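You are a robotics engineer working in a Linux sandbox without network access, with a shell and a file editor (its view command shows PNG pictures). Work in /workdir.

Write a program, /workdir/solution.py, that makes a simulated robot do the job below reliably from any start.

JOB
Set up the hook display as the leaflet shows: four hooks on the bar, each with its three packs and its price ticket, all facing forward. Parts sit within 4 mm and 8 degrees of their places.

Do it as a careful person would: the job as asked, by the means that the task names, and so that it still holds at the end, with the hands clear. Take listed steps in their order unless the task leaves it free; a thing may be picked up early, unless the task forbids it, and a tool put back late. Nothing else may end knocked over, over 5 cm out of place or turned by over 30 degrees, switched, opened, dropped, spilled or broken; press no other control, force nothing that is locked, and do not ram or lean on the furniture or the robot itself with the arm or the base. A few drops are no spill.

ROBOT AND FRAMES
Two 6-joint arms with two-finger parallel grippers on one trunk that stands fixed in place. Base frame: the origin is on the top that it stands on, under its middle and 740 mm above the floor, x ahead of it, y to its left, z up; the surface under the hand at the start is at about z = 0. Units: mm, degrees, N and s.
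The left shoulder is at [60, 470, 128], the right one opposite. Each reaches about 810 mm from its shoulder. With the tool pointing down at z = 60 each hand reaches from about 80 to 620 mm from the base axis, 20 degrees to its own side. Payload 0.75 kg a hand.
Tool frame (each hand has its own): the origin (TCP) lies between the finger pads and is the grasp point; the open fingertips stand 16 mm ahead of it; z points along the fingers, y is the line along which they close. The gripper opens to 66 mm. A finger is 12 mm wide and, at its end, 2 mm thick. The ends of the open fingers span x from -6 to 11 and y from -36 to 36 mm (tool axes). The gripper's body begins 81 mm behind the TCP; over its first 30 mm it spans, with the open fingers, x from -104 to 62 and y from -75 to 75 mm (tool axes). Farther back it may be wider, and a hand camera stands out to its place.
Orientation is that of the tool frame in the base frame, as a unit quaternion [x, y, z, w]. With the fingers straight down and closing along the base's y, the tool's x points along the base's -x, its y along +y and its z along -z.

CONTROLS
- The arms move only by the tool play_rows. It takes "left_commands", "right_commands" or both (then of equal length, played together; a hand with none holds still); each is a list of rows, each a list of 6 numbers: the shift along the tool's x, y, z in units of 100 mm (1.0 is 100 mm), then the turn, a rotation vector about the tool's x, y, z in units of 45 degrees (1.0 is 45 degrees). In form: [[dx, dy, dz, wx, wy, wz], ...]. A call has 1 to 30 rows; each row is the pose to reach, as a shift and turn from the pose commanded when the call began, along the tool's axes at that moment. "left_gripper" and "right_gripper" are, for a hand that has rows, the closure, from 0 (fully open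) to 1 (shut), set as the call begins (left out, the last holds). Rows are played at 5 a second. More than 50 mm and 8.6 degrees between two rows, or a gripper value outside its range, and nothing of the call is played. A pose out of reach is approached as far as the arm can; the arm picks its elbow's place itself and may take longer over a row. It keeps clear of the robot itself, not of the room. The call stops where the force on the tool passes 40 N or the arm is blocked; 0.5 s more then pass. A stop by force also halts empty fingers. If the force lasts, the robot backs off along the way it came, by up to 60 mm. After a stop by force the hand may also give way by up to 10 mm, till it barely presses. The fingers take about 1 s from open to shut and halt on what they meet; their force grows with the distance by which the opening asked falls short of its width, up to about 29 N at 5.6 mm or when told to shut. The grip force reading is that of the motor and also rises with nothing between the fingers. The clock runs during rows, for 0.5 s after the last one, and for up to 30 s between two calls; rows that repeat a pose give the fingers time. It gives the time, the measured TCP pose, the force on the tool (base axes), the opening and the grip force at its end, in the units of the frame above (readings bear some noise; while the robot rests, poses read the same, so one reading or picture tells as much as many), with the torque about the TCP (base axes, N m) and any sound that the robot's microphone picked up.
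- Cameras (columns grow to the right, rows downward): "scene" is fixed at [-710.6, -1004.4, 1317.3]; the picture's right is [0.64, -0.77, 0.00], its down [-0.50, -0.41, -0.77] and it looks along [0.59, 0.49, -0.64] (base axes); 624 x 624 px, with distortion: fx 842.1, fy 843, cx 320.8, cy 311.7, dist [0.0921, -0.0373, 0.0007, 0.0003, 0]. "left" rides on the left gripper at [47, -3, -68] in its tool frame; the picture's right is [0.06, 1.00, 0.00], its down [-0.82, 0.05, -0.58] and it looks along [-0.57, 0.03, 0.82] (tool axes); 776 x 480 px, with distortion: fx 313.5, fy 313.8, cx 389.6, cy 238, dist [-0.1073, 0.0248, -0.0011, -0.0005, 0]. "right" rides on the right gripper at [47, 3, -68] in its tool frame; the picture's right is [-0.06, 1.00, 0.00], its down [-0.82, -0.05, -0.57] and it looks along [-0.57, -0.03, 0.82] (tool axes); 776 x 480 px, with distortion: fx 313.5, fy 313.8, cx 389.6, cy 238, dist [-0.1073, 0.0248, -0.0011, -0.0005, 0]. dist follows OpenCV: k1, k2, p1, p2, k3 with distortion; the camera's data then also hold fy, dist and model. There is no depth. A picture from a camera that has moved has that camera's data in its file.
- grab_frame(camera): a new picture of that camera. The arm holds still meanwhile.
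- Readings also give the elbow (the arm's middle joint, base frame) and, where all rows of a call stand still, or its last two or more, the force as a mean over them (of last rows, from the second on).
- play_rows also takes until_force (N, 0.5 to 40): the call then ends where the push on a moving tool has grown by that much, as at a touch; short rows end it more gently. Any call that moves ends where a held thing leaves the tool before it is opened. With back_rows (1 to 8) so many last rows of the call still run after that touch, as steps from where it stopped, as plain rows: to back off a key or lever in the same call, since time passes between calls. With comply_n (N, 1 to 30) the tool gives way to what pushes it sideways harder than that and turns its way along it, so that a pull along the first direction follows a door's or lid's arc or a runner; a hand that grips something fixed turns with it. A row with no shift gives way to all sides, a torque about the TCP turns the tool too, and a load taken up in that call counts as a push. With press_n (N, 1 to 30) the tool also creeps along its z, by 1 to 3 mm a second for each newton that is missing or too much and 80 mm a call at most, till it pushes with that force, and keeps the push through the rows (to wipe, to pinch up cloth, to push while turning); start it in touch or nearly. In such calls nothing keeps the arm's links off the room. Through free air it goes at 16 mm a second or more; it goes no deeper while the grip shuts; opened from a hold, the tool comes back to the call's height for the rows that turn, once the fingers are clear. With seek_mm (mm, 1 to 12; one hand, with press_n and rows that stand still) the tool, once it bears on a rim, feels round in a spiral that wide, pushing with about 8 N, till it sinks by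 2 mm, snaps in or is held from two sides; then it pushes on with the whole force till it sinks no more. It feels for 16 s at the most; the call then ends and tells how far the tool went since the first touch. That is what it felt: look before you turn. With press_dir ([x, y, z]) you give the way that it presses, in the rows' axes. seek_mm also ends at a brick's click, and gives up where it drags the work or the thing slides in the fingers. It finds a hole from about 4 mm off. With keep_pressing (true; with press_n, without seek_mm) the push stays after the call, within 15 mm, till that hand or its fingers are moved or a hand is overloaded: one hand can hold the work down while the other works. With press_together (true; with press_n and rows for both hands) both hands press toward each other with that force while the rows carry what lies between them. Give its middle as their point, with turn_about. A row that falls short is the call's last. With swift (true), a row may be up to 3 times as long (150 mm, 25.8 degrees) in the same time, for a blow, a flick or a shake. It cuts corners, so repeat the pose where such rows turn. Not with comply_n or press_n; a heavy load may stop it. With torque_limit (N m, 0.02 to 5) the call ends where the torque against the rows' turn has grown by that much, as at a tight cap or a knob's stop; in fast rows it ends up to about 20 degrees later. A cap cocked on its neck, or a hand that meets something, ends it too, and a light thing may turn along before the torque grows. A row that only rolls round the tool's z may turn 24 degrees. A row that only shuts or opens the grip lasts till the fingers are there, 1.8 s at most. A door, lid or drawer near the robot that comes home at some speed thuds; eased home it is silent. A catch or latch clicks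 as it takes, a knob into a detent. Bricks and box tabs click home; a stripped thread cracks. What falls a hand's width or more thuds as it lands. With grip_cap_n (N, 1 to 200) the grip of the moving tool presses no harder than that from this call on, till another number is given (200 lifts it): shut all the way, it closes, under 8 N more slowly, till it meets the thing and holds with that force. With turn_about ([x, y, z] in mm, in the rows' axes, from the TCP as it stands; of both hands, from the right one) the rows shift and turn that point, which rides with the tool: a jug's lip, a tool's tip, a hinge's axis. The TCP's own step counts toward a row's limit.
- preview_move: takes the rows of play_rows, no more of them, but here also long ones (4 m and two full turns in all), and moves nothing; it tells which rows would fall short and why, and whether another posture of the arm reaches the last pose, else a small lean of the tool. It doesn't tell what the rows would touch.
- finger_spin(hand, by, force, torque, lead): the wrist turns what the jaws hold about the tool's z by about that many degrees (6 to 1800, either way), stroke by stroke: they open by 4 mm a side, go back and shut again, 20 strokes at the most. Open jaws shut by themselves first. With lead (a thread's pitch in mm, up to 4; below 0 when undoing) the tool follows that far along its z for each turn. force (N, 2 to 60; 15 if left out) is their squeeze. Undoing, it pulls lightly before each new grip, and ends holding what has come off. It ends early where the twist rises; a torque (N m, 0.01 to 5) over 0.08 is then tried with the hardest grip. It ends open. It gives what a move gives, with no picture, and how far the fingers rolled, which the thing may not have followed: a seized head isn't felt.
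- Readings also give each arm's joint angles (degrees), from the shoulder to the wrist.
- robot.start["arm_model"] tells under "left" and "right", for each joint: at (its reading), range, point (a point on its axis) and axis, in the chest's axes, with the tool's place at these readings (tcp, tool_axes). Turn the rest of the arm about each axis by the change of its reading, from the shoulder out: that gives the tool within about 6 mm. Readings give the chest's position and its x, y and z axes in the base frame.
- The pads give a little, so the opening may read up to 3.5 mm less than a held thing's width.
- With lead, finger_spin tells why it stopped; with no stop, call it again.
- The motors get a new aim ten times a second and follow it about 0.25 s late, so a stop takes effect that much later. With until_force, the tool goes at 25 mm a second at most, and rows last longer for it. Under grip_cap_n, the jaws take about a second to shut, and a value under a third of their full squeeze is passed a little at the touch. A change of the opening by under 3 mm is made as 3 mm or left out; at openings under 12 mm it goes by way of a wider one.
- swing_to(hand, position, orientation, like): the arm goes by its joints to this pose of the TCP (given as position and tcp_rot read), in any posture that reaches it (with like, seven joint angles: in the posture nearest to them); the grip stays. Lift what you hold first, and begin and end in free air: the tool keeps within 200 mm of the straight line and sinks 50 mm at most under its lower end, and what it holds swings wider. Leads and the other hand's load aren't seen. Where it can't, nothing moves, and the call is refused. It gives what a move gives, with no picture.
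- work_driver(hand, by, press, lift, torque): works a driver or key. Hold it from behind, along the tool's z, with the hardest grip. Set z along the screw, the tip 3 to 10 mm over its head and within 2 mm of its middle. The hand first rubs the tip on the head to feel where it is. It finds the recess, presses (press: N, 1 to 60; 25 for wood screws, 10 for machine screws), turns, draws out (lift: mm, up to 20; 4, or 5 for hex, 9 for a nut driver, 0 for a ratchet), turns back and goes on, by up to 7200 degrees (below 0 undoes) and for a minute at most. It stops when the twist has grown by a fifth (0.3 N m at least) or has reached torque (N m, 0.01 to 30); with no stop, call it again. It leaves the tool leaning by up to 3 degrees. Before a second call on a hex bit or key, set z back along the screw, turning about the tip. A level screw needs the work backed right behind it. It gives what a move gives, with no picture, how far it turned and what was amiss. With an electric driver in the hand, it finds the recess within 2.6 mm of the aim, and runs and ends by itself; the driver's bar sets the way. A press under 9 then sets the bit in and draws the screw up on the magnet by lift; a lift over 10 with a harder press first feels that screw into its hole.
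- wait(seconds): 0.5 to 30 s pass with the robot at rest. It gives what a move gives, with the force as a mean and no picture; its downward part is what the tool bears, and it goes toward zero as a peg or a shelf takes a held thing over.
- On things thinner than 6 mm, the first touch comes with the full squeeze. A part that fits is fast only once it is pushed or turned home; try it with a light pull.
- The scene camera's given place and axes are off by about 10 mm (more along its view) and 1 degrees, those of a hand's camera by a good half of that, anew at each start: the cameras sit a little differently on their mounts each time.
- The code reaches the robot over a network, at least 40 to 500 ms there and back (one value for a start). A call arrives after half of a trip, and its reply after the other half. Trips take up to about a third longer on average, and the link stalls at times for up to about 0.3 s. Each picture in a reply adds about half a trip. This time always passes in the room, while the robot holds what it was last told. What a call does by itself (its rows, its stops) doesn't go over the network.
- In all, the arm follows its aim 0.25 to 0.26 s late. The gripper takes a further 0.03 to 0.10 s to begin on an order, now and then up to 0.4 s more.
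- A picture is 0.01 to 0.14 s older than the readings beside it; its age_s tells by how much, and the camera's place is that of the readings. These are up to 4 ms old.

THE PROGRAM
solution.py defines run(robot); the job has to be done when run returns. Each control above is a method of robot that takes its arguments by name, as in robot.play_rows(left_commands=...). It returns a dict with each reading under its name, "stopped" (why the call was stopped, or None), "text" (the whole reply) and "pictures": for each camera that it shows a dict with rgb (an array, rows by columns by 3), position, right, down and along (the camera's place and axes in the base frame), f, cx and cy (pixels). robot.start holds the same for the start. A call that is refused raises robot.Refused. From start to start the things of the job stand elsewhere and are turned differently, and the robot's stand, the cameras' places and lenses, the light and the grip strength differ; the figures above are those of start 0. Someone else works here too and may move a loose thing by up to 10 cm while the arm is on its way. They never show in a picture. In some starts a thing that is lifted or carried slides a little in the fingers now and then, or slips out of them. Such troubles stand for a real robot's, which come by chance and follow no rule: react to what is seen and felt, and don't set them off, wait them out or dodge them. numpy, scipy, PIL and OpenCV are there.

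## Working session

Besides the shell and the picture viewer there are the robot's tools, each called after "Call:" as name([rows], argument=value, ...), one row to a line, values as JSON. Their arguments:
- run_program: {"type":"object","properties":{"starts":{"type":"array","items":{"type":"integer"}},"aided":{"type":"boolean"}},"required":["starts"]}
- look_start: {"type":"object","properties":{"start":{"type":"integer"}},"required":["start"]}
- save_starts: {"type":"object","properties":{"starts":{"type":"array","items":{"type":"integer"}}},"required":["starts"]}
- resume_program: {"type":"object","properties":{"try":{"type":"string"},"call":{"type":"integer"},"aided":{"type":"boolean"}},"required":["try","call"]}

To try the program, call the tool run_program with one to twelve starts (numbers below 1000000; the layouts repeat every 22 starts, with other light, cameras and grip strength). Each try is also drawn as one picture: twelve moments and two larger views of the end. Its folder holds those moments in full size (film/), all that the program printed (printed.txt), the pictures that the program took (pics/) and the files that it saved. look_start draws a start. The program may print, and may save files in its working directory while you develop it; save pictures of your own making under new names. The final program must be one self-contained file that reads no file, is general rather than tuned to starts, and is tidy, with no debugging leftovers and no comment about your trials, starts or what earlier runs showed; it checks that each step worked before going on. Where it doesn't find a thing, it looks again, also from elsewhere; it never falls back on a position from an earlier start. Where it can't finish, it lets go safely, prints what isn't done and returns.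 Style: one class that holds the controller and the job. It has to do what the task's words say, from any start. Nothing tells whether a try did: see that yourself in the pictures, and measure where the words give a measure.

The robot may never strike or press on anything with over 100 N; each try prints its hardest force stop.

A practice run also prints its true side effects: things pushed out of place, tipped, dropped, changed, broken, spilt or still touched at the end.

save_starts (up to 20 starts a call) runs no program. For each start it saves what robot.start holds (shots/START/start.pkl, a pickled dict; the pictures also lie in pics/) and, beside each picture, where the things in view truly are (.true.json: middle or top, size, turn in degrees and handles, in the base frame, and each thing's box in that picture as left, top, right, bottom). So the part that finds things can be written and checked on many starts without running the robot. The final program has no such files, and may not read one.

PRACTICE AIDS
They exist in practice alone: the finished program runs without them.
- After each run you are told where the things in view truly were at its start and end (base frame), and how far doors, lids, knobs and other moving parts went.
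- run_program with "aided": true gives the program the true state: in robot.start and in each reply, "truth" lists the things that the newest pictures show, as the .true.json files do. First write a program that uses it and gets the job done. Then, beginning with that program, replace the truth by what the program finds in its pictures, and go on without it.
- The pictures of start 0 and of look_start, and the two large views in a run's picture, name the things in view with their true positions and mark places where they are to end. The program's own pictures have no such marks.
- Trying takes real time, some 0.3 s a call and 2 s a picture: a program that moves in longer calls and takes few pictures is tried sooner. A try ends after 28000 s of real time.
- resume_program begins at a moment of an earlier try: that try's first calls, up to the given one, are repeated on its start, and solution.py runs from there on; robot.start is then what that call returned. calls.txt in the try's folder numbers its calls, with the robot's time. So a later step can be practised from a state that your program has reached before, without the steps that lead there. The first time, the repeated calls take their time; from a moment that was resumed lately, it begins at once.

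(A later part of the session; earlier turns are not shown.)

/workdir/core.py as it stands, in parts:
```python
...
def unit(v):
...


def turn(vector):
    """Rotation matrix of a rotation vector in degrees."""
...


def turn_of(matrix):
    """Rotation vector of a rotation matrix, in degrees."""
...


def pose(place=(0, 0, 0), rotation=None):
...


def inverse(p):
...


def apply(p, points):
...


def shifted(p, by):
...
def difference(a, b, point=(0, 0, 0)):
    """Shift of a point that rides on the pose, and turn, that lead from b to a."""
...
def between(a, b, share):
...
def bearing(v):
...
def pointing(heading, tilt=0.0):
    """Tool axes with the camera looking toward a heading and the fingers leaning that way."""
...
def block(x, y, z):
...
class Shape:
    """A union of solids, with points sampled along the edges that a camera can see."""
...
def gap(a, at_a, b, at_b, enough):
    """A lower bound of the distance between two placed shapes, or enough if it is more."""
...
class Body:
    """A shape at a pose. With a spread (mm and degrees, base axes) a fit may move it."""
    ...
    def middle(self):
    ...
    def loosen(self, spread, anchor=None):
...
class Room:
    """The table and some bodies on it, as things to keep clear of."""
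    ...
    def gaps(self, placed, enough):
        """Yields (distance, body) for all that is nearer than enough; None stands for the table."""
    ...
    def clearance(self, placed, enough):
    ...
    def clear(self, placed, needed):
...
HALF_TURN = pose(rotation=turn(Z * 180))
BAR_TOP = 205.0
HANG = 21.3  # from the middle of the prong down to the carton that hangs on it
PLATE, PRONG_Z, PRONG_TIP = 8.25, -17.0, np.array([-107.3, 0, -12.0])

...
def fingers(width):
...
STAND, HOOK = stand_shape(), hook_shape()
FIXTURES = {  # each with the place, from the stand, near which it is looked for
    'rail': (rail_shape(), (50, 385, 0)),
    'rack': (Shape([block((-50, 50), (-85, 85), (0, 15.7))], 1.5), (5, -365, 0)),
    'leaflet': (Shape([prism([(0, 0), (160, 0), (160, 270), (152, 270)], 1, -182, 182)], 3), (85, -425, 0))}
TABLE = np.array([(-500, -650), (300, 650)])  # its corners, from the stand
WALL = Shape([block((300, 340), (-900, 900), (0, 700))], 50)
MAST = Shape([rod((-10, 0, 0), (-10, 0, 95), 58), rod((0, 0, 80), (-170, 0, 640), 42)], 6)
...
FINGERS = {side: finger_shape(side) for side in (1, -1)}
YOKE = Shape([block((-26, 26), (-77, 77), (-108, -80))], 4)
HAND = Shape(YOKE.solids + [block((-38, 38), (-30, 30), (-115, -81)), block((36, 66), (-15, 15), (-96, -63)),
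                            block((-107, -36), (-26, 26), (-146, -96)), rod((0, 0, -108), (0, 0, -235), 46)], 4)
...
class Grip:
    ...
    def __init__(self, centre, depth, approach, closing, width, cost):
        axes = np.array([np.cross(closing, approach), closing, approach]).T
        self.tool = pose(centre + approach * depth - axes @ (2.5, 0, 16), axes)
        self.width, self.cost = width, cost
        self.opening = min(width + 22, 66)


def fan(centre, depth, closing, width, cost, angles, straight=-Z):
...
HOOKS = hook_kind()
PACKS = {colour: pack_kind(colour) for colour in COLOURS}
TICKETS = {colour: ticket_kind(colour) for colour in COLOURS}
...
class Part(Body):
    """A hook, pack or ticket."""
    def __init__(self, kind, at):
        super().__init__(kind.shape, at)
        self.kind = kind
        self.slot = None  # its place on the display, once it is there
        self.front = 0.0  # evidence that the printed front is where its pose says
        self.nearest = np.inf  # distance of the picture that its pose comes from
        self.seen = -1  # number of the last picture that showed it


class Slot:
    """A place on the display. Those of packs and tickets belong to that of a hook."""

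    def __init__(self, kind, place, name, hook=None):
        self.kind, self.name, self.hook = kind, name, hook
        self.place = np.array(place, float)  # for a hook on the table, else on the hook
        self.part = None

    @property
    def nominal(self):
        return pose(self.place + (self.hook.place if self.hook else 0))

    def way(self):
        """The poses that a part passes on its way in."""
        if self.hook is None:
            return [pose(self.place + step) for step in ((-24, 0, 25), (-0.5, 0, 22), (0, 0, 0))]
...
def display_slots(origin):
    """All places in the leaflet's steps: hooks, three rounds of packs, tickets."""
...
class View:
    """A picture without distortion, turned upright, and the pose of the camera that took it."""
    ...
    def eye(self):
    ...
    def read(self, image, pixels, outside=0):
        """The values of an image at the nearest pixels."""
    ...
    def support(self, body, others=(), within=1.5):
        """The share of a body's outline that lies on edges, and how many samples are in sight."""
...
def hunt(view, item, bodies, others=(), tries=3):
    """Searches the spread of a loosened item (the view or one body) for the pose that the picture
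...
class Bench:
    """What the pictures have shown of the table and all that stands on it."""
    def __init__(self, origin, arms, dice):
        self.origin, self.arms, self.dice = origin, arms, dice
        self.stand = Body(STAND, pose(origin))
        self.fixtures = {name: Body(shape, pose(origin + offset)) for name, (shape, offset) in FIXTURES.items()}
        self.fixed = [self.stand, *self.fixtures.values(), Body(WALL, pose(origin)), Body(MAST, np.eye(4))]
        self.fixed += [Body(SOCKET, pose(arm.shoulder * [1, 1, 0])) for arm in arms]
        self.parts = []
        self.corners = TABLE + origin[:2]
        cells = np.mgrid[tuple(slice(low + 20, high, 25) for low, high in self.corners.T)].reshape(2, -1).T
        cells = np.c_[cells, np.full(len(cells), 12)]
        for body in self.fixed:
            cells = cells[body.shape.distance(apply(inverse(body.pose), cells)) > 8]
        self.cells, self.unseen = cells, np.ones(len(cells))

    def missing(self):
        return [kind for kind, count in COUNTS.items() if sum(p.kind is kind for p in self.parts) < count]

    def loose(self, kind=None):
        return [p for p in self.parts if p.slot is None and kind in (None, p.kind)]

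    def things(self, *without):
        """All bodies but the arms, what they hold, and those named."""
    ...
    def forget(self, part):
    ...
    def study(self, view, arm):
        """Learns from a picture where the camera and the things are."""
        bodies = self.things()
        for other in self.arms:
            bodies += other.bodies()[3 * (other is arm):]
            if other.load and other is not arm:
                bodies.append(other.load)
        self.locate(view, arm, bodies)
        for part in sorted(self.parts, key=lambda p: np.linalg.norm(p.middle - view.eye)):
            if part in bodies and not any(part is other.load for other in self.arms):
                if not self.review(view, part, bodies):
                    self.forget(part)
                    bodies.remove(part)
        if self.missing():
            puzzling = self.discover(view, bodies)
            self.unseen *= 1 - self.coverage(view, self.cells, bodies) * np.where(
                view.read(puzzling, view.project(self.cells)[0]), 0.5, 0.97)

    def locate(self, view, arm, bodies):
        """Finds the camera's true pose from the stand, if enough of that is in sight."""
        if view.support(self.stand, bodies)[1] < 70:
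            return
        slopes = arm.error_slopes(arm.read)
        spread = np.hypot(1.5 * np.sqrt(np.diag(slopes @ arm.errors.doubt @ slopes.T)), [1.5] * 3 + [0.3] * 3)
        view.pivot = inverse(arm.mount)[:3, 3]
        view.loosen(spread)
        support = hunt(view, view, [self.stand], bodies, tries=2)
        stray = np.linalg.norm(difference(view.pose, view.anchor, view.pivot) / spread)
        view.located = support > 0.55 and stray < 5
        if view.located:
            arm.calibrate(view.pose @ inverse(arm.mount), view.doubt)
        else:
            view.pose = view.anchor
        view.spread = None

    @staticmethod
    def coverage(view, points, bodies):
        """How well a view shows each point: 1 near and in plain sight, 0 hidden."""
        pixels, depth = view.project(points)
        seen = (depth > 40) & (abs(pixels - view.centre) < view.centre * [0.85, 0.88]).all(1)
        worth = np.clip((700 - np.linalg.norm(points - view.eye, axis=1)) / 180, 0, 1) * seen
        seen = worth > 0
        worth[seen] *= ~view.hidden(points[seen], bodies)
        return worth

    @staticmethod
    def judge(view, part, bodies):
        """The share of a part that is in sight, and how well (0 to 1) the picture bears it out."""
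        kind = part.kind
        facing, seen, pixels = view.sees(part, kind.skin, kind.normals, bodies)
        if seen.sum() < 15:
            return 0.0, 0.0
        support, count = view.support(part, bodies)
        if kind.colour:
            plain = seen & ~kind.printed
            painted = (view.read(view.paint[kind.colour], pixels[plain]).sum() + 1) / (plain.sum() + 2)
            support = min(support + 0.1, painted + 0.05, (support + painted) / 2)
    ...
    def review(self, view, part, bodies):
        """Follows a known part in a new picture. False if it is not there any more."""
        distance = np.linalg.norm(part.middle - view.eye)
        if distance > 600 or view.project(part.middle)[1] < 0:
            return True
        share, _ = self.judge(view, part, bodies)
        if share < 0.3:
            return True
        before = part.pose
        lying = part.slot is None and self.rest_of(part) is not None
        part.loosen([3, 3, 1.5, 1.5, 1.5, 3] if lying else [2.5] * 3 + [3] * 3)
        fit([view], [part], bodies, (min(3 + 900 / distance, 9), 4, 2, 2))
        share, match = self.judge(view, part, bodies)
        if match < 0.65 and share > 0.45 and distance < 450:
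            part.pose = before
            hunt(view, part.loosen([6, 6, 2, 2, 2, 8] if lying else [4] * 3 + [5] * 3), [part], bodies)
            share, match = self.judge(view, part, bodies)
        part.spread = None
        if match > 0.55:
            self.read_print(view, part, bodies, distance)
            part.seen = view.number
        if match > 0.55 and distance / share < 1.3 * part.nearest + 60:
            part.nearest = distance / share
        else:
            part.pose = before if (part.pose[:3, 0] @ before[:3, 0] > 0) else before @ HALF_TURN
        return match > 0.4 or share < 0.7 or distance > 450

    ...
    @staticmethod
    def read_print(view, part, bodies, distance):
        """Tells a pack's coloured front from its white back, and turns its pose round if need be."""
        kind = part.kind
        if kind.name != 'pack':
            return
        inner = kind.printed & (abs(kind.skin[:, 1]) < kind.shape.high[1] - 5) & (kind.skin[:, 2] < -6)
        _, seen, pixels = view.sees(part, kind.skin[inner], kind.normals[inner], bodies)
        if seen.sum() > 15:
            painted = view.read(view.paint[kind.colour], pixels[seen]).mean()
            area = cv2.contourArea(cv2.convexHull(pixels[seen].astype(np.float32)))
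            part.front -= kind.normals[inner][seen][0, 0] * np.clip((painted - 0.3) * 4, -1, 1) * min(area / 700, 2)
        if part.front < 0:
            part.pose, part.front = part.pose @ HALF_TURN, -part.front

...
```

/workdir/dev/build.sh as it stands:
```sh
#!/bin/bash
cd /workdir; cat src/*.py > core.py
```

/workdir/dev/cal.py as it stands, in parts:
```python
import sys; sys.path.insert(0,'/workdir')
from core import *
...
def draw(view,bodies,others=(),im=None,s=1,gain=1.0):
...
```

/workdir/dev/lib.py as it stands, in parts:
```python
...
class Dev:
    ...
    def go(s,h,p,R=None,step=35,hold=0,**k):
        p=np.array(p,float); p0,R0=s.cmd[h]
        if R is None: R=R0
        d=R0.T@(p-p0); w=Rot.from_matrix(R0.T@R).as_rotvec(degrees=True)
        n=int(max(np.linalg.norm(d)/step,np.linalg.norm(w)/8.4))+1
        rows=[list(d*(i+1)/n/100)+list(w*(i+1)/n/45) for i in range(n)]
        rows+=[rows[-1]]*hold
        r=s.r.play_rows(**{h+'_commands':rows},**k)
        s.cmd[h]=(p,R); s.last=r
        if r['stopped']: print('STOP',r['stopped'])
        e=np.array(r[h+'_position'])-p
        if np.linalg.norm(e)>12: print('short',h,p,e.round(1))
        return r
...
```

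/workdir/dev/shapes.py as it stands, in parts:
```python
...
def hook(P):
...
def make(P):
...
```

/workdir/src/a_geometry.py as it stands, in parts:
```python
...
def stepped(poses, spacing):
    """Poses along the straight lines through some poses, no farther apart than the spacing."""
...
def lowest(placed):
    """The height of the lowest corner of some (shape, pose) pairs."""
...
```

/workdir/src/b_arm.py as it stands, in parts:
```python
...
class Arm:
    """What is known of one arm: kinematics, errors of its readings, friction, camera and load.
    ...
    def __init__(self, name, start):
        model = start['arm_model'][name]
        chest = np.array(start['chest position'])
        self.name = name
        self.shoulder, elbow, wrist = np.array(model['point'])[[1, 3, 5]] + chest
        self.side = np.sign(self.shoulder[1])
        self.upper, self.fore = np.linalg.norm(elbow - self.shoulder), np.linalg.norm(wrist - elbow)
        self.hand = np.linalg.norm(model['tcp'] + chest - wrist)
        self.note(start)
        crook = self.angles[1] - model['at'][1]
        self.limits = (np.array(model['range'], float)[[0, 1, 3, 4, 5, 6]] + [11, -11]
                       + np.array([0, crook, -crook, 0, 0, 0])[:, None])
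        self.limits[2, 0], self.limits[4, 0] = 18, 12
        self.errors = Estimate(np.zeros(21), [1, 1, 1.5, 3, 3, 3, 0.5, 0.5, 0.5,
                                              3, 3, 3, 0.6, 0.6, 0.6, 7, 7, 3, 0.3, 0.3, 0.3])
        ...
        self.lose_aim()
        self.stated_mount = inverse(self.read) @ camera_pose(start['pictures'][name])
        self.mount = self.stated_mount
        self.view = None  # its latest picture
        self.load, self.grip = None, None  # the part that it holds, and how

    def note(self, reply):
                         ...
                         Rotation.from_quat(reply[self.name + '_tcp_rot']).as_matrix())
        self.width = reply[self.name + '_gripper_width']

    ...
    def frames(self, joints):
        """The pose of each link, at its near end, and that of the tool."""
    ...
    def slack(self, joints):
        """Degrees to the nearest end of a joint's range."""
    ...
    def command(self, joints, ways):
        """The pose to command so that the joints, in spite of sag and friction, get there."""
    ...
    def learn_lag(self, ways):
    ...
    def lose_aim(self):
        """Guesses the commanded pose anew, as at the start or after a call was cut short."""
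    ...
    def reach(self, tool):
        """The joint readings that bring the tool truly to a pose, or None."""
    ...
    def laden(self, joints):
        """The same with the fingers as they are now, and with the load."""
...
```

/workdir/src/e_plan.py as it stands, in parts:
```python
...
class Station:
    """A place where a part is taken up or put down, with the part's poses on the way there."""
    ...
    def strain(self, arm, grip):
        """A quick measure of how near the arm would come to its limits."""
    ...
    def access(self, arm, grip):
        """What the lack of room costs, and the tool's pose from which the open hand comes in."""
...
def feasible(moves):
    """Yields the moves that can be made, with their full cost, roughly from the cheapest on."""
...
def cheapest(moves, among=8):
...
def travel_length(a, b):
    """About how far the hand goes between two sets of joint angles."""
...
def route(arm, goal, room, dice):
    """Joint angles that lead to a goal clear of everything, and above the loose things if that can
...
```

```bash
cd /workdir && python - <<'E'
p='src/b_things.py'; s=open(p).read()
s=s.replace("BAR_TOP = 205.0\n","BAR_TOP = 205.0\nHEADROOM = 150.0  # no loose thing is as tall as this\n")
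s=s.replace("WALL = Shape(","DISPLAY = Shape([block((-112, 10), (-162, 162), (60, 225))], 4)  # the space that hooks and packs will fill\nWALL = Shape(")
s=s.replace("""        self.seen = -1  # number of the last picture that showed it
""","""        self.seen = -1  # number of the last picture that showed it
        self.doubt_left = 1.0  # falls as pictures bear it out
        self.failures = 0

    @property
    def placed(self):
        return self.slot is not None and self.slot.kind is self.kind

    @property
    def unsure(self):
        return self.doubt_left > 0.2 or self.kind.name == 'pack' and self.front < 0.7
""")
s=s.replace("""        self.part = None

    @property
    def nominal""","""        self.part = None
        self.failures = 0

    @property
    def filled(self):
        return self.part is not None and self.part.placed

    @property
    def nominal""")
open(p,'w').write(s)

p='src/d_bench.py'; s=open(p).read()
s=s.replace("""        self.parts = []
""","""        self.display = Body(DISPLAY, pose(origin))
        self.steps = display_slots(origin)
        self.slots = [slot for step in self.steps for slot in step]
        self.parts = []
""")
s=s.replace("""    def loose(self, kind=None):
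        return [p for p in self.parts if p.slot is None and kind in (None, p.kind)]
""","""    def loose(self):
        return [part for part in self.parts if not part.placed]
""")
s=s.replace("""        bodies = self.things()
        for other in self.arms:
            bodies += other.bodies()[3 * (other is arm):]
            if other.load and other is not arm:
                bodies.append(other.load)
        self.locate(view, arm, bodies)
        for part in sorted(self.parts, key=lambda p: np.linalg.norm(p.middle - view.eye)):
            if part in bodies and not any(part is other.load for other in self.arms):
                if not self.review(view, part, bodies):
                    self.forget(part)
                    bodies.remove(part)
""","""        bodies = self.things()
        for other in self.arms:
            bodies += other.bodies()[3:5] if other is arm else other.bodies()
        self.locate(view, arm, bodies)
        for part in sorted(self.parts, key=lambda p: np.linalg.norm(p.middle - view.eye)):
            if part in bodies and not self.review(view, part, bodies):
                self.forget(part)
                bodies.remove(part)
""")
s=s.replace("""    def locate(self, view, arm, bodies):""","""    def find_in_hand(self, view, arm):
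        \"\"\"Measures how the load sits between the fingers. Returns how well the picture bears that out.\"\"\"
        own = copy.copy(view)
        own.pose = arm.mount
        believed = inverse(arm.grip.tool)
        part = Part(arm.load.kind, believed)
        part.pivot, part.front = arm.grip.tool[:3, 3], arm.load.front
        best = 0.0
        for spread in ([2, 0.7, 2, 1.5, 3, 1.5], [4, 1, 6, 3, 10, 3], [6, 1.5, 10, 5, 25, 5]):
            part.pose = believed
            hunt(own, part.loosen(spread), [part])
            share, match = self.judge(own, part, [])
            if share > 0.1 and match > best + 0.08:
                best, found = match, part.pose
            if best > 0.7:
                break
        if best > 0.45:
            part.pose = found
            self.read_print(own, part, [])
            arm.grip.tool, arm.load.front = inverse(part.pose), part.front
        return best

    def locate(self, view, arm, bodies):""")
s=s.replace("""            self.read_print(view, part, bodies, distance)
            part.seen = view.number
""","""            self.read_print(view, part, bodies)
            part.seen = view.number
            part.doubt_left *= self.doubt_after(match, distance / share)
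""")
s=s.replace("""    @staticmethod
    def rest_of(part):""","""    @staticmethod
    def doubt_after(match, distance):
        return 1 - 0.85 * np.clip((match - 0.5) * 4, 0, 1) * np.clip((700 - distance) / 350, 0, 1)

    @staticmethod
    def rest_of(part):""")
s=s.replace("def read_print(view, part, bodies, distance):","def read_print(view, part, bodies):")
s=s.replace("                self.read_print(view, part, bodies, distance)\n","                self.read_print(view, part, bodies)\n")
s=s.replace("""        if kind.name != 'pack':
            return
""","""        if kind.name == 'ticket' and part.pose[0, 0] < -0.7 and part.pose[2, 2] > 0.9:
            part.pose = part.pose @ HALF_TURN
        if kind.name != 'pack':
            return
""")
open(p,'w').write(s)
E
cat > src/f_job.py <<'E'


# ------------------------------------------------------------------------------------------ job

class Setback(Exception):
    """A step did not work out; the job goes on from what is seen then."""


class Job:
    """The controller of both arms, and the job that it does with them."""

    def __init__(self, robot):
        self.robot = robot
        self.dice = np.random.default_rng(0)
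        self.arms = [Arm(name, robot.start) for name in ('left', 'right')]
        self.bench = None
        self.busy = None  # the arm that is away from its parking place
        self.searches = 0

    # ---------------------------------------------------------------------------------- motion

    def play(self, arm, poses, **options):
        """Commands some poses, one a row."""
        for k in range(0, len(poses), 20):
            batch = poses[k:k + 20]
            rows = [[*p[:3, 3] / 100, *turn_of(p) / 45] for p in inverse(arm.aim) @ batch]
            reply = self.robot.play_rows(**{arm.name + '_commands': rows}, **options)
            arm.aim = batch[-1]
            self.note(reply)
            if reply['stopped']:
                arm.lose_aim()
                self.check_load(arm)
                raise Setback(f'the {arm.name} arm stopped: {reply["stopped"]}')
        self.check_load(arm)
        return reply

    def note(self, reply):
        for arm in self.arms:
            arm.note(reply)
            if arm.load:
                arm.load.pose = arm.tool @ inverse(arm.grip.tool)

    def check_load(self, arm):
        if arm.load and arm.width < arm.grip.least:
            part, arm.load = arm.load, None
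            self.bench.forget(part)
            raise Setback(f'a {part.kind} slipped out of the {arm.name} hand')

    def follow(self, arm, path, touching=False):
        """Leads the joints through some angles, making up for their sag and friction."""
        ways, turned, poses = np.zeros(6), arm.angles, [arm.aim]
        for joints in path:
            ways = np.where(abs(joints - turned) > 0.08, np.sign(joints - turned), ways)
            turned = np.where((joints - turned) * ways > 0, joints, turned)
            last, goal = poses[-1], arm.command(joints, ways)
            step = difference(goal, last)
            count = int(max(np.linalg.norm(step[:3]) / 48, np.linalg.norm(step[3:]) / 8.4)) + 1
            poses += [between(last, goal, (k + 1) / count) for k in range(count)]
        self.play(arm, poses[1:])
        if not touching:
            arm.learn_lag(ways)

    @staticmethod
    def eased(rows):
        """Shares of a move that takes so many rows at full speed, begun and ended gently."""
        steps = np.r_[0.4, np.ones(int(rows)), 0.4]
        return np.cumsum(steps) / steps.sum()

    def swing(self, arm, waypoints):
        """Goes from one set of joint angles to the next."""
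        path, a = [], arm.angles
        for b in waypoints:
            tools = [arm.frames(a + (b - a) * share)[5] for share in np.linspace(0, 1, 6)]
            steps = np.array([difference(p, q) for p, q in zip(tools, tools[1:])]).reshape(-1, 2, 3)
            path += [a + (b - a) * share for share in self.eased(5 * (np.linalg.norm(steps, axis=2) / [42, 7.8]).max())]
            a = b
        self.follow(arm, path)

    def travel(self, arm, goal):
        """Goes to some joint angles by a clear route, with the other arm out of the way."""
        if self.busy not in (arm, None):
            self.park(self.busy)
        self.busy = arm
        others = [body for other in self.arms if other is not arm for body in other.bodies()]
        waypoints = None if goal is None else route(arm, goal, Room(self.bench.things() + others), self.dice)
        if waypoints is None:
            raise Setback(f'the {arm.name} arm finds no clear route')
        self.swing(arm, waypoints)

    def park(self, arm):
        self.travel(arm, arm.parked)
        self.busy = None

    def glide(self, arm, tools, pace=14, touching=False):
        """Moves the tool along straight lines, by so many mm a row."""
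        path, a = [], arm.read
        for b in map(arm.reading_for, tools):
            rows = np.linalg.norm(difference(b, a) * [1, 1, 1, 3, 3, 3]) / pace
            path += [arm.joints(between(a, b, share)) for share in self.eased(rows)]
            a = b
        self.follow(arm, path, touching)

    def settle(self, arm, tool, within, point=(0, 0, 0), touching=False):
        """Brings a point of the tool to within some mm of its place. Every joint that is moved
        stops a little off its aim, so only those that matter are. Returns the miss."""
        weights = np.r_[np.ones(3) / within, np.ones(3) * 0.6]
        for attempt in range(6):
            miss = difference(tool, arm.tool, point)
            if np.linalg.norm(miss * weights) < 1 or attempt == 5:
                return miss[:3]
            levers = arm.levers(arm.angles)[0]
            levers[:3] += np.radians(np.cross(levers[3:].T, arm.read[:3, :3] @ point)).T
            levers *= weights[:, None]
            choices = []
            for used in list(itertools.product((0, 1), repeat=6))[1:]:
                step = np.linalg.solve((levers * used).T @ (levers * used) + np.eye(6) * 0.02,
                                       (levers * used).T @ (miss * weights))
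                choices.append((np.sum((levers @ step - miss * weights) ** 2) + np.sum((0.15 * levers * used) ** 2)
                                + 9 * np.sum((abs(step) < 0.09) * used), step))
            self.follow(arm, [arm.angles + min(choices, key=lambda choice: choice[0])[1]], touching)

    def set_fingers(self, arm, width, squeeze=200):
        self.play(arm, [arm.aim], grip_cap_n=squeeze, **{arm.name + '_gripper': 1 - width / 66})

    # --------------------------------------------------------------------------------- looking

    def photograph(self, arm):
        view = View(self.robot.grab_frame(camera=arm.name)['pictures'][arm.name])
        arm.read, arm.view = view.pose @ inverse(arm.stated_mount), view
        view.riders = [(shape, inverse(arm.mount) @ at) for shape, at in fingers(arm.width) + [(YOKE, np.eye(4))]]
        return view

    def look(self, arm):
        """Takes a picture and learns what it can from it."""
        view = self.photograph(arm)
        if arm.load:
            self.bench.find_in_hand(view, arm)
            view.riders.append((arm.load.shape, inverse(arm.grip.tool @ arm.mount)))
        view.pose = arm.tool @ arm.mount
        self.bench.study(view, arm)
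        if arm.load:
            arm.load.pose = arm.tool @ inverse(arm.grip.tool)
        return view

    def get_ready(self):
        """Measures each camera's place against its fingers, then finds the stand."""
        for arm in self.arms:
            self.swing(arm, [arm.parked])
            for tilt in (65, 75, 55):
                self.swing(arm, [arm.joints(pose((390, arm.side * 330, 340), pointing(0, tilt)))])
                view = self.photograph(arm)
                view.pose, view.riders = arm.stated_mount, []
                if hunt(view, view.loosen([6, 6, 6, 0.4, 0.4, 0.4]), [Body(*f) for f in fingers(arm.width)]) > 0.8:
                    arm.mount = view.pose
                    break
            self.swing(arm, [arm.parked])
        for (x, y, heading), arm in itertools.product(((190, 210, -40), (160, 90, -15), (250, 330, -65)), self.arms):
            self.swing(arm, [arm.joints(pose((x, arm.side * y, 330), pointing(arm.side * heading, 8)))])
            view = self.photograph(arm)
            view.pose = arm.tool @ arm.mount
            origin = Bench.find_stand(view, arm.tool[:3, 3])
            if origin is not None:
                self.bench, self.busy = Bench(origin, self.arms, self.dice), arm
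                self.bench.study(view, arm)
                return True
            self.swing(arm, [arm.parked])
        return False

    def vantage(self, arms, points, weights, tools=(), then=None):
        """The arm and the joint angles that give the best view of some points, for the least travel
        to there and on to where the arm is to go then."""
        bodies, options = self.bench.things(), []
        keep = self.dice.permutation(np.flatnonzero(weights > 0.05 * weights.max()))[:400]
        points, weights = points[keep], weights[keep] / weights[keep].sum()
        for arm in arms:
            found = [tool for tool in tools if arm.slack(arm.joints(tool)) > 0]
            for target in self.dice.choice(points, 500, p=weights):
                axes = pointing(self.dice.uniform(-180, 180), self.dice.uniform(-25, 30))
                ray = axes @ unit(np.array([self.dice.uniform(-0.7, -0.1), self.dice.uniform(-0.3, 0.3), 1]))
                tool = pose(target - ray * self.dice.uniform(230, 420) - axes @ arm.mount[:3, 3], axes)
                if HEADROOM + 25 < tool[2, 3] < 400 and len(found) < 50 and arm.slack(arm.joints(tool)) > 4:
                    found.append(tool)
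            view = copy.copy(arm.view)
            for tool in found:
                view.pose, joints = tool @ arm.mount, arm.joints(tool)
                gain = self.bench.coverage(view, points, bodies) @ weights
                effort = travel_length(arm.angles, joints) + 700 * (self.busy not in (arm, None))
                if then is not None:
                    effort += 3 * travel_length(joints, then)
                options.append((gain / (1500 + effort), arm, tool))
        room = Room(bodies)
        for gain, arm, tool in sorted(options, key=lambda option: -option[0]):
            joints = arm.reach(tool)
            if gain > 0 and joints is not None:
                placed = arm.laden(joints)
                if lowest(placed[:3]) > HEADROOM and room.clear(placed, 18):
                    return arm, joints
        return None, None

    def survey(self):
        """Looks about till every part is found and has been seen well, or looking brings no more."""
        bench = self.bench
        for _ in range(30):
            unsure = [part for part in bench.loose() if part.unsure and part.looks < 4]
            weights = bench.unseen * bool(bench.missing())
            if not unsure and weights.sum() < 2:
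                break
            points = np.vstack([bench.cells] + [part.middle for part in unsure])
            arm, joints = self.vantage(self.arms, points, np.r_[weights, [25] * len(unsure)])
            if arm is None:
                break
            self.travel(arm, joints)
            view = self.look(arm)
            for part in unsure:
                part.looks += bench.coverage(view, part.middle[None], [])[0] + 0.15
            bench.unseen *= 0.95

    # -------------------------------------------------------------------------------- planning

    def way_up(self, part, bodies):
        """The poses by which a part comes free, from the last one back to where it is."""
        room, body = Room(bodies), lambda at: [(part.shape, at)]
        needed = min(room.clearance(body(part.pose), 5) - 1.5, 3) if part.pose[2, 3] > 0 else -9
        sideways = [turn(Z * (bearing(part.pose[:3, 0]) + a)) @ X * far
                    for far in (40, 80, 130) for a in (0, 180, 45, -45, 90, -90, 135, -135)]
        for steps in [[Z * 45]] + [[step + Z * 45, step + Z * 9, Z * 9] for step in sideways]:
            way = [shifted(part.pose, step) for step in steps] + [part.pose]
            if part.slot or all(room.clear(body(at), needed + 0.5 * min(at[2, 3] - part.pose[2, 3], 6))
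                                for at in stepped(way, 8)[:-1]):
                return way
        return [shifted(part.pose, Z * 45), part.pose]

    def source(self, part, bodies=None):
        bodies = self.bench.things(part) if bodies is None else bodies
        return Station(part.shape, self.way_up(part, bodies), bodies)

    def target(self, slot, part):
        return Station(part.shape, slot.way(), self.bench.things(part), slot)

    def pickups(self, part, bodies=None):
        """The ways to get hold of a part, as the beginnings of moves."""
        for arm in self.arms:
            if arm.load is part:
                return [Move(0, arm, part, arm.grip, ())]
        source = self.source(part, bodies)
        return [Move(grip.cost + 0.6 * (self.busy not in (arm, None)) + part.failures * self.dice.uniform(0.5, 1.5),
                     arm, part, grip, (source,)) for arm in self.arms for grip in part.kind.grips]

    def delivery(self, parts, slots):
        """The best move that takes one of the parts straight to one of the slots."""
        moves = []
        for part in parts:
            pickups = [move for move in self.pickups(part) if move.grip.cost < FIRM]
            for target in (self.target(slot, part) for slot in slots if slot.kind is part.kind):
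                moves += [move._replace(cost=move.cost + target.slot.failures, stations=move.stations + (target,))
                          for move in pickups]
        return cheapest(moves)

    def spots(self, part, rest, count):
        """Free places on the table, clear of the display, where a part could rest in a given way."""
        bench = self.bench
        bodies = bench.things(part) + [bench.display]
        room, spots = Room(bodies), []
        cells = bench.cells[(bench.cells[:, 0] > 70) & (bench.cells[:, 0] < bench.origin[0] - 60)
                            & (abs(bench.cells[:, 1]) < 420)]
        for cell in self.dice.choice(cells, 12 * count):
            at = pose(rotation=turn(Z * self.dice.uniform(-180, 180) * self.dice.choice([0.2, 1]))) @ rest
            at = shifted(at, (cell - apply(at, part.shape.middle)) * [1, 1, 0])
            if len(spots) < count and room.clear([(part.shape, shifted(at, Z * 50))], 48) and \
                    all(body is None for _, body in room.gaps([(part.shape, at)], 30)):
                spots.append(Station(part.shape, [shifted(at, Z * 40), at], bodies))
        return spots

    def relay(self, part, bodies=None):
        """The best move that puts a part down elsewhere, if possible where it can be taken to a slot."""
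        bench, kind = self.bench, part.kind
        goals = []
        for slot in [slot for slot in bench.slots if slot.kind is kind and not slot.filled][:4 if kind is HOOKS else 1]:
            target = Station(part.shape, slot.way(), [b for b in bench.things(part) if b in bench.fixed or b.slot])
            for arm in self.arms:
                goals += itertools.islice(feasible([Move(grip.cost, arm, part, grip, (target,))
                                                    for grip in kind.grips if grip.cost < FIRM]), 5)
        pickups = self.pickups(part, bodies)
        for rest in kind.rests[:1 if kind.name == 'ticket' else 3]:
            if kind.name == 'ticket':
                spots = [self.target(slot, part) for slot in bench.steps[-1] if slot.hook.part and not slot.part]
            else:
                spots = self.spots(part, rest, 70)
            suited = [move for move in pickups if (rest @ move.grip.tool)[2, 2] < -0.3
                      and lowest([(HAND, rest @ move.grip.tool)]) > 12]
            firsts = [move for arm in self.arms for move in itertools.islice(
                feasible([move for move in suited if move.arm is arm]), 8)]
            moves = []
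            for spot in spots:
                onward = min((goal.cost + spot.strain(goal.arm, goal.grip) for goal in goals), default=np.inf)
                far = np.linalg.norm((spot.way[-1] - part.pose)[:2, 3]) / 700
                aside = np.linalg.norm(spot.way[-1][:2, 3] - (bench.origin[0] - 230, 0)) / 150
                moves += [move._replace(cost=move.cost + far + min(onward, 6 + aside), stations=move.stations + (spot,))
                          for move in firsts]
            best, tried = None, set()
            for move in feasible(moves):
                spot = move.stations[-1]
                if spot not in tried:
                    tried.add(spot)
                    if any(feasible([goal._replace(stations=(spot,)) for goal in goals])):
                        return move
                    best = best or move
                    if len(tried) > 12:
                        break
            if best and kind.name != 'ticket':
                return best
        return None

    def unblock(self, part):
        """A move that clears away a neighbour which keeps the hand from a part."""
        bench = self.bench
        neighbours = sorted((p for p in bench.loose() if p is not part and p.kind.name != 'ticket'),
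                            key=lambda p: np.linalg.norm(p.middle - part.middle))[:4]
        for count in (1, 2, 3):
            for gone in itertools.combinations(neighbours, count):
                if cheapest(self.pickups(part, bench.things(part, *gone)), 1):
                    move = next(filter(None, map(self.relay, gone)), None)
                    if move:
                        return move
        return None

    def in_the_way(self, part):
        """Whether a loose part would hinder the display, or be out of reach once that is full."""
        bench = self.bench
        if part.kind.name == 'ticket':
            return False
        distance = gap(part.shape, part.pose, bench.display.shape, bench.display.pose, 150)
        if distance < 42 or distance >= 150 or bench.steps[0][0].filled:
            return distance < 42
        return not any(move.grip.cost < FIRM for move in feasible(self.pickups(part, bench.fixed + [bench.display])))

    def due(self):
        """The empty slots of the leaflet's first unfinished step. Tickets go in from the far end,
        so that one can be passed from hand to hand by way of an empty hook."""
        for step in self.bench.steps:
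            slots = [slot for slot in step if not slot.filled and slot.failures < 6
                     and (slot.hook is None or slot.hook.filled)]
            if slots and slots[0].kind.name == 'ticket':
                return [max(slots, key=lambda slot: abs(slot.hook.place[1] - self.bench.fixtures['rack'].pose[1, 3]))]
            if slots:
                return slots
        return []

    def next_move(self, slots):
        loose = self.bench.loose()
        held = [arm.load for arm in self.arms if arm.load]
        hindering = [part for part in loose if part not in held and part.failures < 6 and self.in_the_way(part)]
        if held:
            return (not hindering and self.delivery(held, slots)) or self.relay(held[0])
        wanted = [part for part in loose if any(slot.kind is part.kind for slot in slots)]
        wanted.sort(key=lambda part: part.failures)
        hindering.sort(key=lambda part: (part.failures, -part.middle[2]))
        for planner, parts in ((self.relay, hindering), (self.unblock, hindering),
                               (lambda parts: self.delivery(parts, slots), [wanted]),
                               (self.relay, wanted), (self.unblock, wanted)):
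            move = next(filter(None, map(planner, parts)), None)
            if move:
                return move
        return None

    # -------------------------------------------------------------------------------- handling

    def take(self, arm, part, grip):
        """Looks at a part from afar and from near, grips it and lifts it."""
        def way_in():
            if part not in self.bench.parts:
                raise Setback(f'a {part.kind} is not where it was')
            source = self.source(part)
            outside = source.access(arm, grip)[1]
            if outside is None:
                raise Setback(f'the hand no longer fits at a {part.kind}')
            return source.way, outside

        way, outside = way_in()
        tool = part.pose @ grip.tool
        above = [shifted(tool, Z * up - tool[:3, 2] * back) for back in (70, 100, 130, 160, 190) for up in (0, 40)]
        if abs(arm.width - 66) > 3:
            self.set_fingers(arm, 66)
        _, joints = self.vantage([arm], apply(part.pose, part.shape.corners * 1.2), np.ones(len(part.shape.corners)),
                                 above, arm.reach(outside))
        if joints is not None:
            self.travel(arm, joints)
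            self.look(arm)
        if abs(arm.width - grip.opening) > 3:
            self.set_fingers(arm, grip.opening)
        for _ in range(3):
            way, outside = way_in()
            self.travel(arm, arm.reach(outside))
            before = part.pose
            view = self.look(arm)
            way, outside = way_in()
            if part.seen == view.number and np.linalg.norm(difference(part.pose, before)) < 7:
                break
        else:
            self.bench.forget(part)
            raise Setback(f'a {part.kind} does not show clearly')
        tool = part.pose @ grip.tool
        self.glide(arm, [outside, tool] if np.linalg.norm(difference(outside, arm.tool)) > 4 else [tool])
        if np.linalg.norm(self.settle(arm, tool, 1.6)) < 5:
            self.set_fingers(arm, 0, part.kind.squeeze)
        if not grip.least < arm.width < grip.width + 2.5:
            self.set_fingers(arm, grip.opening)
            self.glide(arm, [outside])
            self.look(arm)
            raise Setback(f'the fingers missed a {part.kind}')
        off = inverse(arm.tool) @ tool
        arm.load, arm.grip = part, copy.copy(grip)
        arm.grip.tool = grip.tool @ inverse(pose(off[:3, 3] * [1, 0, 1], turn(turn_of(off) * Y)))
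        if part.slot:
            part.slot.part, part.slot = None, None
        self.glide(arm, [at @ arm.grip.tool for at in way[-2::-1]])
        self.look(arm)

    def put(self, arm, station):
        """Brings the load to a slot or a spot, lets go of it there and looks at it."""
        part, slot = arm.load, station.slot
        self.travel(arm, arm.reach(station.way[0] @ arm.grip.tool))
        for _ in range(4):
            self.look(arm)
            station = Station(part.shape, slot.way() if slot else station.way, self.bench.things(), slot)
            outside = station.access(arm, arm.grip)[1]
            if outside is None or not slot and not Room(self.bench.things()).clear([(part.shape, station.way[0])], 10):
                raise Setback(f'the {part.kind} cannot be put down as it is held')
            off = difference(station.way[0], part.pose, part.shape.middle)
            if np.linalg.norm(off) < 6:
                break
            self.glide(arm, [station.way[0] @ arm.grip.tool])
        fitting = {'hook': self.seat, 'pack': self.thread, 'ticket': self.insert}[part.kind.name]
        (fitting if slot else self.set_down)(arm, station.way)
        back = outside[:3, 3] - (station.way[-1] @ arm.grip.tool)[:3, 3]
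        arm.load, part.slot, part.nearest = None, slot, np.inf
        if slot:
            slot.part = part
        else:
            part.pose = pose(part.pose[:3, 3] * [1, 1, 0] + station.way[-1][:3, 3] * Z, station.way[-1][:3, :3])
        self.set_fingers(arm, arm.grip.opening, part.kind.squeeze)
        self.glide(arm, [shifted(arm.tool, back)])
        self.look(arm)

    def carry(self, arm, way, within, pace=10, touching=False):
        """Moves the load through some poses of its own. Returns by how much it misses the last."""
        tools = [at @ arm.grip.tool for at in way]
        self.glide(arm, tools, pace, touching)
        point = inverse(arm.grip.tool)[:3, 3]
        if within:
            return self.settle(arm, tools[-1], within, point, touching)
        return difference(tools[-1], arm.tool, point)[:3]

    def set_down(self, arm, way):
        self.carry(arm, [shifted(way[-1], Z * 6)], 2.5)
        self.carry(arm, [shifted(way[-1], Z * -1.5)], None, 4, True)

    def seat(self, arm, way):
        """Lowers a hook into its notch on the bar."""
        for _ in range(4):
            self.carry(arm, way[1:2], 1.0)
            self.look(arm)
            self.settle(arm, way[1] @ arm.grip.tool, 1.0, inverse(arm.grip.tool)[:3, 3])
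            if self.carry(arm, [shifted(way[2], Z * 8)], None, 5, True)[2] > -4:
                self.carry(arm, [shifted(way[2], Z * -1.5)], None, 4, True)
                self.look(arm)
                if arm.load.pose[2, 3] < way[2][2, 3] + 2.5:
                    return
        self.carry(arm, way[1::-1], None)
        raise Setback('a hook does not go onto the bar')

    def thread(self, arm, way):
        """Slides a pack along the prong to its place."""
        self.settle(arm, way[0] @ arm.grip.tool, 1.5, inverse(arm.grip.tool)[:3, 3])
        for stage in (way[1:3], way[3:4]):
            if np.linalg.norm(self.carry(arm, stage, None)) > 6:
                self.carry(arm, way[2::-1], None)
                raise Setback('a pack does not go onto the prong')
        self.look(arm)
        self.settle(arm, way[3] @ arm.grip.tool, 1.2, inverse(arm.grip.tool)[:3, 3])
        self.carry(arm, way[4:], None, 4, True)

    def insert(self, arm, way):
        """Sticks a ticket into the slot on its hook."""
        for _ in range(6):
            self.carry(arm, way[1:2], 0.8)
            self.look(arm)
            self.settle(arm, way[1] @ arm.grip.tool, 0.6, inverse(arm.grip.tool)[:3, 3])
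            if self.carry(arm, [shifted(way[2], Z * 8)], None, 2, True)[2] > -2.5:
                self.carry(arm, [shifted(way[2], Z * -1)], None, 3, True)
                return
        self.carry(arm, way[:1], None)
        raise Setback('a ticket does not go into its hook')

    # ------------------------------------------------------------------------------------ work

    def advance(self):
        """Makes one move toward the finished display. False once there is none left to make."""
        bench = self.bench
        if not any(arm.load for arm in self.arms):
            self.survey()
        slots = self.due()
        if not slots:
            return False
        move = self.next_move(slots)
        if move is None:
            for slot in slots:
                slot.failures += 1
            bench.unseen[:] = 1
            return True
        station = move.stations[-1]
        try:
            if not move.arm.load:
                self.take(move.arm, move.part, move.grip)
            self.put(move.arm, station)
        except Setback:
            (station.slot if move.arm.load and station.slot else move.part).failures += 1
            raise
        return True

    def work(self):
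        for _ in range(90):
            try:
                if not self.advance():
                    break
            except Setback as setback:
                print(f'Setback: {setback}.')

    def finish(self):
        if self.busy:
            self.park(self.busy)
        undone = [slot.name for slot in self.bench.slots if not slot.filled]
        print('Not done: ' + ', '.join(undone) + '.' if undone else 'The display is set up.')

    def run(self):
        if self.get_ready():
            self.work()
            self.finish()
        else:
            print('Not done: the stand is nowhere to be seen.')


def run(robot):
    Job(robot).run()
E
python - <<'E'
p='/workdir/src/b_things.py'; s=open(p).read()
s=s.replace("        self.opening = min(width + 22, 66)\n","        self.opening = min(width + 22, 66)\n        self.least = max(width - 4.5, 0.3 * width)  # below this reading the fingers are empty\n")
s=s.replace("        self.failures = 0\n\n    @property\n    def placed","        self.looks, self.failures = 0, 0\n\n    @property\n    def placed")
s=s.replace("HEADROOM = 150.0","FIRM = 2  # grips that cost less than this are good enough to fit a part\nHEADROOM = 150.0")
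open(p,'w').write(s)
p='/workdir/src/b_arm.py'; s=open(p).read()
s=s.replace("        self.view = None  # its latest picture\n","        self.parked = self.joints(pose((260, self.side * 480, 330), pointing(0, 10)))\n        self.view = None  # its latest picture\n")
open(p,'w').write(s)
p='/workdir/src/d_bench.py'; s=open(p).read()
s=s.replace("    def missing(self):",'''    @staticmethod
    def find_stand(view, wrist):
        """The stand's origin, or None. Its lean in the picture is put down to a turn of the wrist."""
        found = []
        for x, y in itertools.product(range(350, 501, 50), range(-160, 161, 40)):
            stand = Body(STAND, pose((x, y, 0))).loosen([18, 18, 14, 3, 3, 3])
            share = hunt(view, stand, [stand], tries=1)
            found.append((share * min(view.support(stand)[1] / 350, 1), stand.pose))
            if found[-1][0] > 0.8:
                break
        share, at = max(found, key=lambda entry: entry[0])
        return (wrist + (at[:3, 3] - wrist) @ at[:3, :3]) * [1, 1, 0] if share > 0.55 else None

    def missing(self):''')
open(p,'w').write(s)
E
cat > dev/devjob.py <<'E'
import sys,os; sys.path.insert(0,'/workdir/dev'); sys.path.insert(0,'/workdir')
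os.environ['OPENBLAS_NUM_THREADS']='1'
import core
from core import *
from cal import draw, grid
import pickle,time,io,traceback
cv2.setNumThreads(1)
np.set_printoptions(suppress=True,linewidth=220,precision=1)
G={}
for k in [HOOKS,*PACKS.values(),*TICKETS.values()]:
    G['k'+str(k)]=k; G['s'+str(k)]=k.shape
for n,v in list(vars(core).items()):
    if isinstance(v,Shape): G.setdefault('g'+n,v)
for n,(sh,_) in FIXTURES.items(): G['f'+n]=sh
for n,sh in FINGERS.items(): G['F%d'%n]=sh
IDS={id(v):k for k,v in G.items()}
class P(pickle.Pickler):
    def persistent_id(s,o): return IDS.get(id(o))
class U(pickle.Unpickler):
    def persistent_load(s,k): return G[k]
def light(v):
    if v is None: return None
    v=copy.copy(v); v.rgb=v.smooth=v.paint=v.valid=None; v._ridges={}; return v
class Rob:
    """counts calls"""
    def __init__(s,r): s.r=r; s.start=r.start; s.n=0; s.last=r.start; s.t=0; s.truth=r.start.get('truth')
    def __getattr__(s,k):
        def f(**kw):
            rep=getattr(s.r,k)(**kw); s.n+=1; s.t=rep.get('t',s.t); s.last=rep
            if rep.get('truth'): s.truth=rep['truth']
            return rep
        return f
class Dev(Job):
    def __init__(s,robot):
        Job.__init__(s,Rob(robot)); s.setup()
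    def setup(s):
        s.f=open('log.txt','a'); s.t0=time.time(); os.makedirs('ov',exist_ok=True); os.makedirs('st',exist_ok=True)
    def log(s,*a):
        print(f'[{s.robot.n} t{s.robot.t:.0f} r{time.time()-s.t0:.0f} c{time.process_time():.0f}]',*a,file=s.f,flush=True)
    def state(s):
        views=[a.view for a in s.arms]
        for a in s.arms: a.view=light(a.view)
        b=io.BytesIO(); P(b).dump({k:v for k,v in vars(s).items() if k not in('robot','f','t0','pending')})
        for a,v in zip(s.arms,views): a.view=v
        return b.getvalue()
    def save(s,name): open(f'st/{name}.pkl','wb').write(s.state())
    @classmethod
    def load(c,data,robot=None,n=0):
        s=c.__new__(c); vars(s).update(U(io.BytesIO(open(data,'rb').read() if isinstance(data,str) else data)).load())
        s.robot=robot
        if robot is not None:
            s.robot=Rob(robot); s.robot.n=n; s.setup()
        View.numbers=itertools.count(10000+n)
        return s
    def photograph(s,arm):
        st=s.state()
        v=Job.photograph(s,arm); pic=dict(s.robot.last['pictures'][arm.name])
        pic['rgb']=cv2.imencode('.png',np.ascontiguousarray(pic['rgb']))[1]
        pickle.dump((arm.name,pic,st,s.robot.last.get('truth')),open(f'st/look{s.robot.n:04d}.pkl','wb'))
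        return v
    def look(s,arm):
        before=list(s.bench.parts); g=arm.grip.tool if arm.load else None; t=time.process_time()
        v=Job.look(s,arm); B=s.bench
        msg=f'look {arm.name} {time.process_time()-t:.1f}s loc={int(v.located)} {difference(v.pose,v.anchor,v.pivot) if v.located else ""} unseen={B.unseen.sum():.0f}'
        if arm.load: msg+=f' inhand={difference(inverse(arm.grip.tool),inverse(g),g[:3,3])} w={arm.width}'
        for p in B.parts:
            if p not in before: msg+=f'\n     + {p.kind} {p.middle} rest={B.rest_of(p)} yaw={bearing(p.pose[:3,0]):.0f}'
        for p in before:
            if p not in B.parts: msg+=f'\n     - {p.kind} {p.middle}'
        s.log(msg)
        bodies=B.things()[:4]+[p for p in B.parts if p is not arm.load]
        im=draw(v,bodies,gain=1.3)
        if arm.load:
            w=copy.copy(v); w.pose=arm.tool@arm.mount; w.riders=v.riders[:3]; im=draw(w,[arm.load],im=im)
        cv2.putText(im,str(s.robot.n),(8,24),0,.8,(0,255,255),2)
        cv2.imwrite(f'ov/{s.robot.n:04d}.jpg',im,[1,88])
        return v
    def settle(s,arm,tool,within,point=(0,0,0),touching=False):
        n=s.robot.n; m0=difference(tool,arm.tool,point)
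        m=Job.settle(s,arm,tool,within,point,touching)
        s.log(f'  settle({within}) {m0} -> {difference(tool,arm.tool,point)} in {s.robot.n-n}'); return m
    def carry(s,arm,way,within,pace=10,touching=False):
        m=Job.carry(s,arm,way,within,pace,touching)
        s.log(f'  carry to {way[-1][:3,3]} miss {m} F={np.array(s.robot.last.get(arm.name+"_contact_force",0))}'); return m
    def next_move(s,slots):
        t=time.process_time(); m=Job.next_move(s,slots)
        if m is None: s.log('NO MOVE for',[x.name for x in slots],'missing',list(map(str,s.bench.missing())))
        else:
            st=m.stations[-1]
            s.log(f'MOVE {m.arm.name} {m.part.kind} {m.part.middle} -> {st.slot.name if st.slot else st.way[-1][:3,3]} cost {m.cost:.1f} approach {m.grip.tool[:3,2].round(1)} closing {m.grip.tool[:3,1].round(1)} plan {time.process_time()-t:.1f}s')
        return m
    def take(s,arm,part,grip):
        Job.take(s,arm,part,grip); s.log('  took',part.kind,'w',arm.width); s.save(f'{s.robot.n:04d}')
    def put(s,arm,station):
        p=arm.load; Job.put(s,arm,station)
        s.log('  PUT',p.kind,p.middle,'err',difference(p.pose,p.slot.nominal if p.slot else station.way[-1],p.shape.middle),'seen',p.seen==arm.view.number,s.true_of(p))
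    def true_of(s,p):
        T=s.robot.last.get('truth')
        if not T: return ''
        t=min(T,key=lambda t:np.linalg.norm(t['centre']-p.middle)); return f"| true {t['name']} {t['centre']} yaw {t['yaw']} tilt {t.get('tilt')}"
    def advance(s):
        s.save(f'{s.robot.n:04d}')
        try: return Job.advance(s)
        except Setback as e:
            s.log('SETBACK',e); raise
    def get_ready(s):
        ok=Job.get_ready(s); s.log('ready',ok,s.bench and s.bench.origin,[difference(a.mount,a.stated_mount) for a in s.arms]); return ok
E
cat > solution.py <<'E'
import sys; sys.path.insert(0,'/workdir/dev')
from devjob import *
class T(Dev):
    def work(s):
        s.survey(); s.save('surveyed')
        for p in s.bench.parts: s.log(p.kind,p.middle,round(bearing(p.pose[:3,0])),s.bench.rest_of(p),round(p.front,1),round(p.nearest),round(p.doubt_left,2))
        print('missing',list(map(str,s.bench.missing())),s.robot.n,s.robot.t)
    def finish(s): pass
def run(robot): T(robot).run()
E
dev/build.sh && cd /workdir && python -c "
import time;t=time.time()
import core;print(time.time()-t,[len(k.grips) for k in core.COUNTS])"
```

```text
1.340989589691162 [165, 162, 162, 162, 162, 78, 78, 78, 78]
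```

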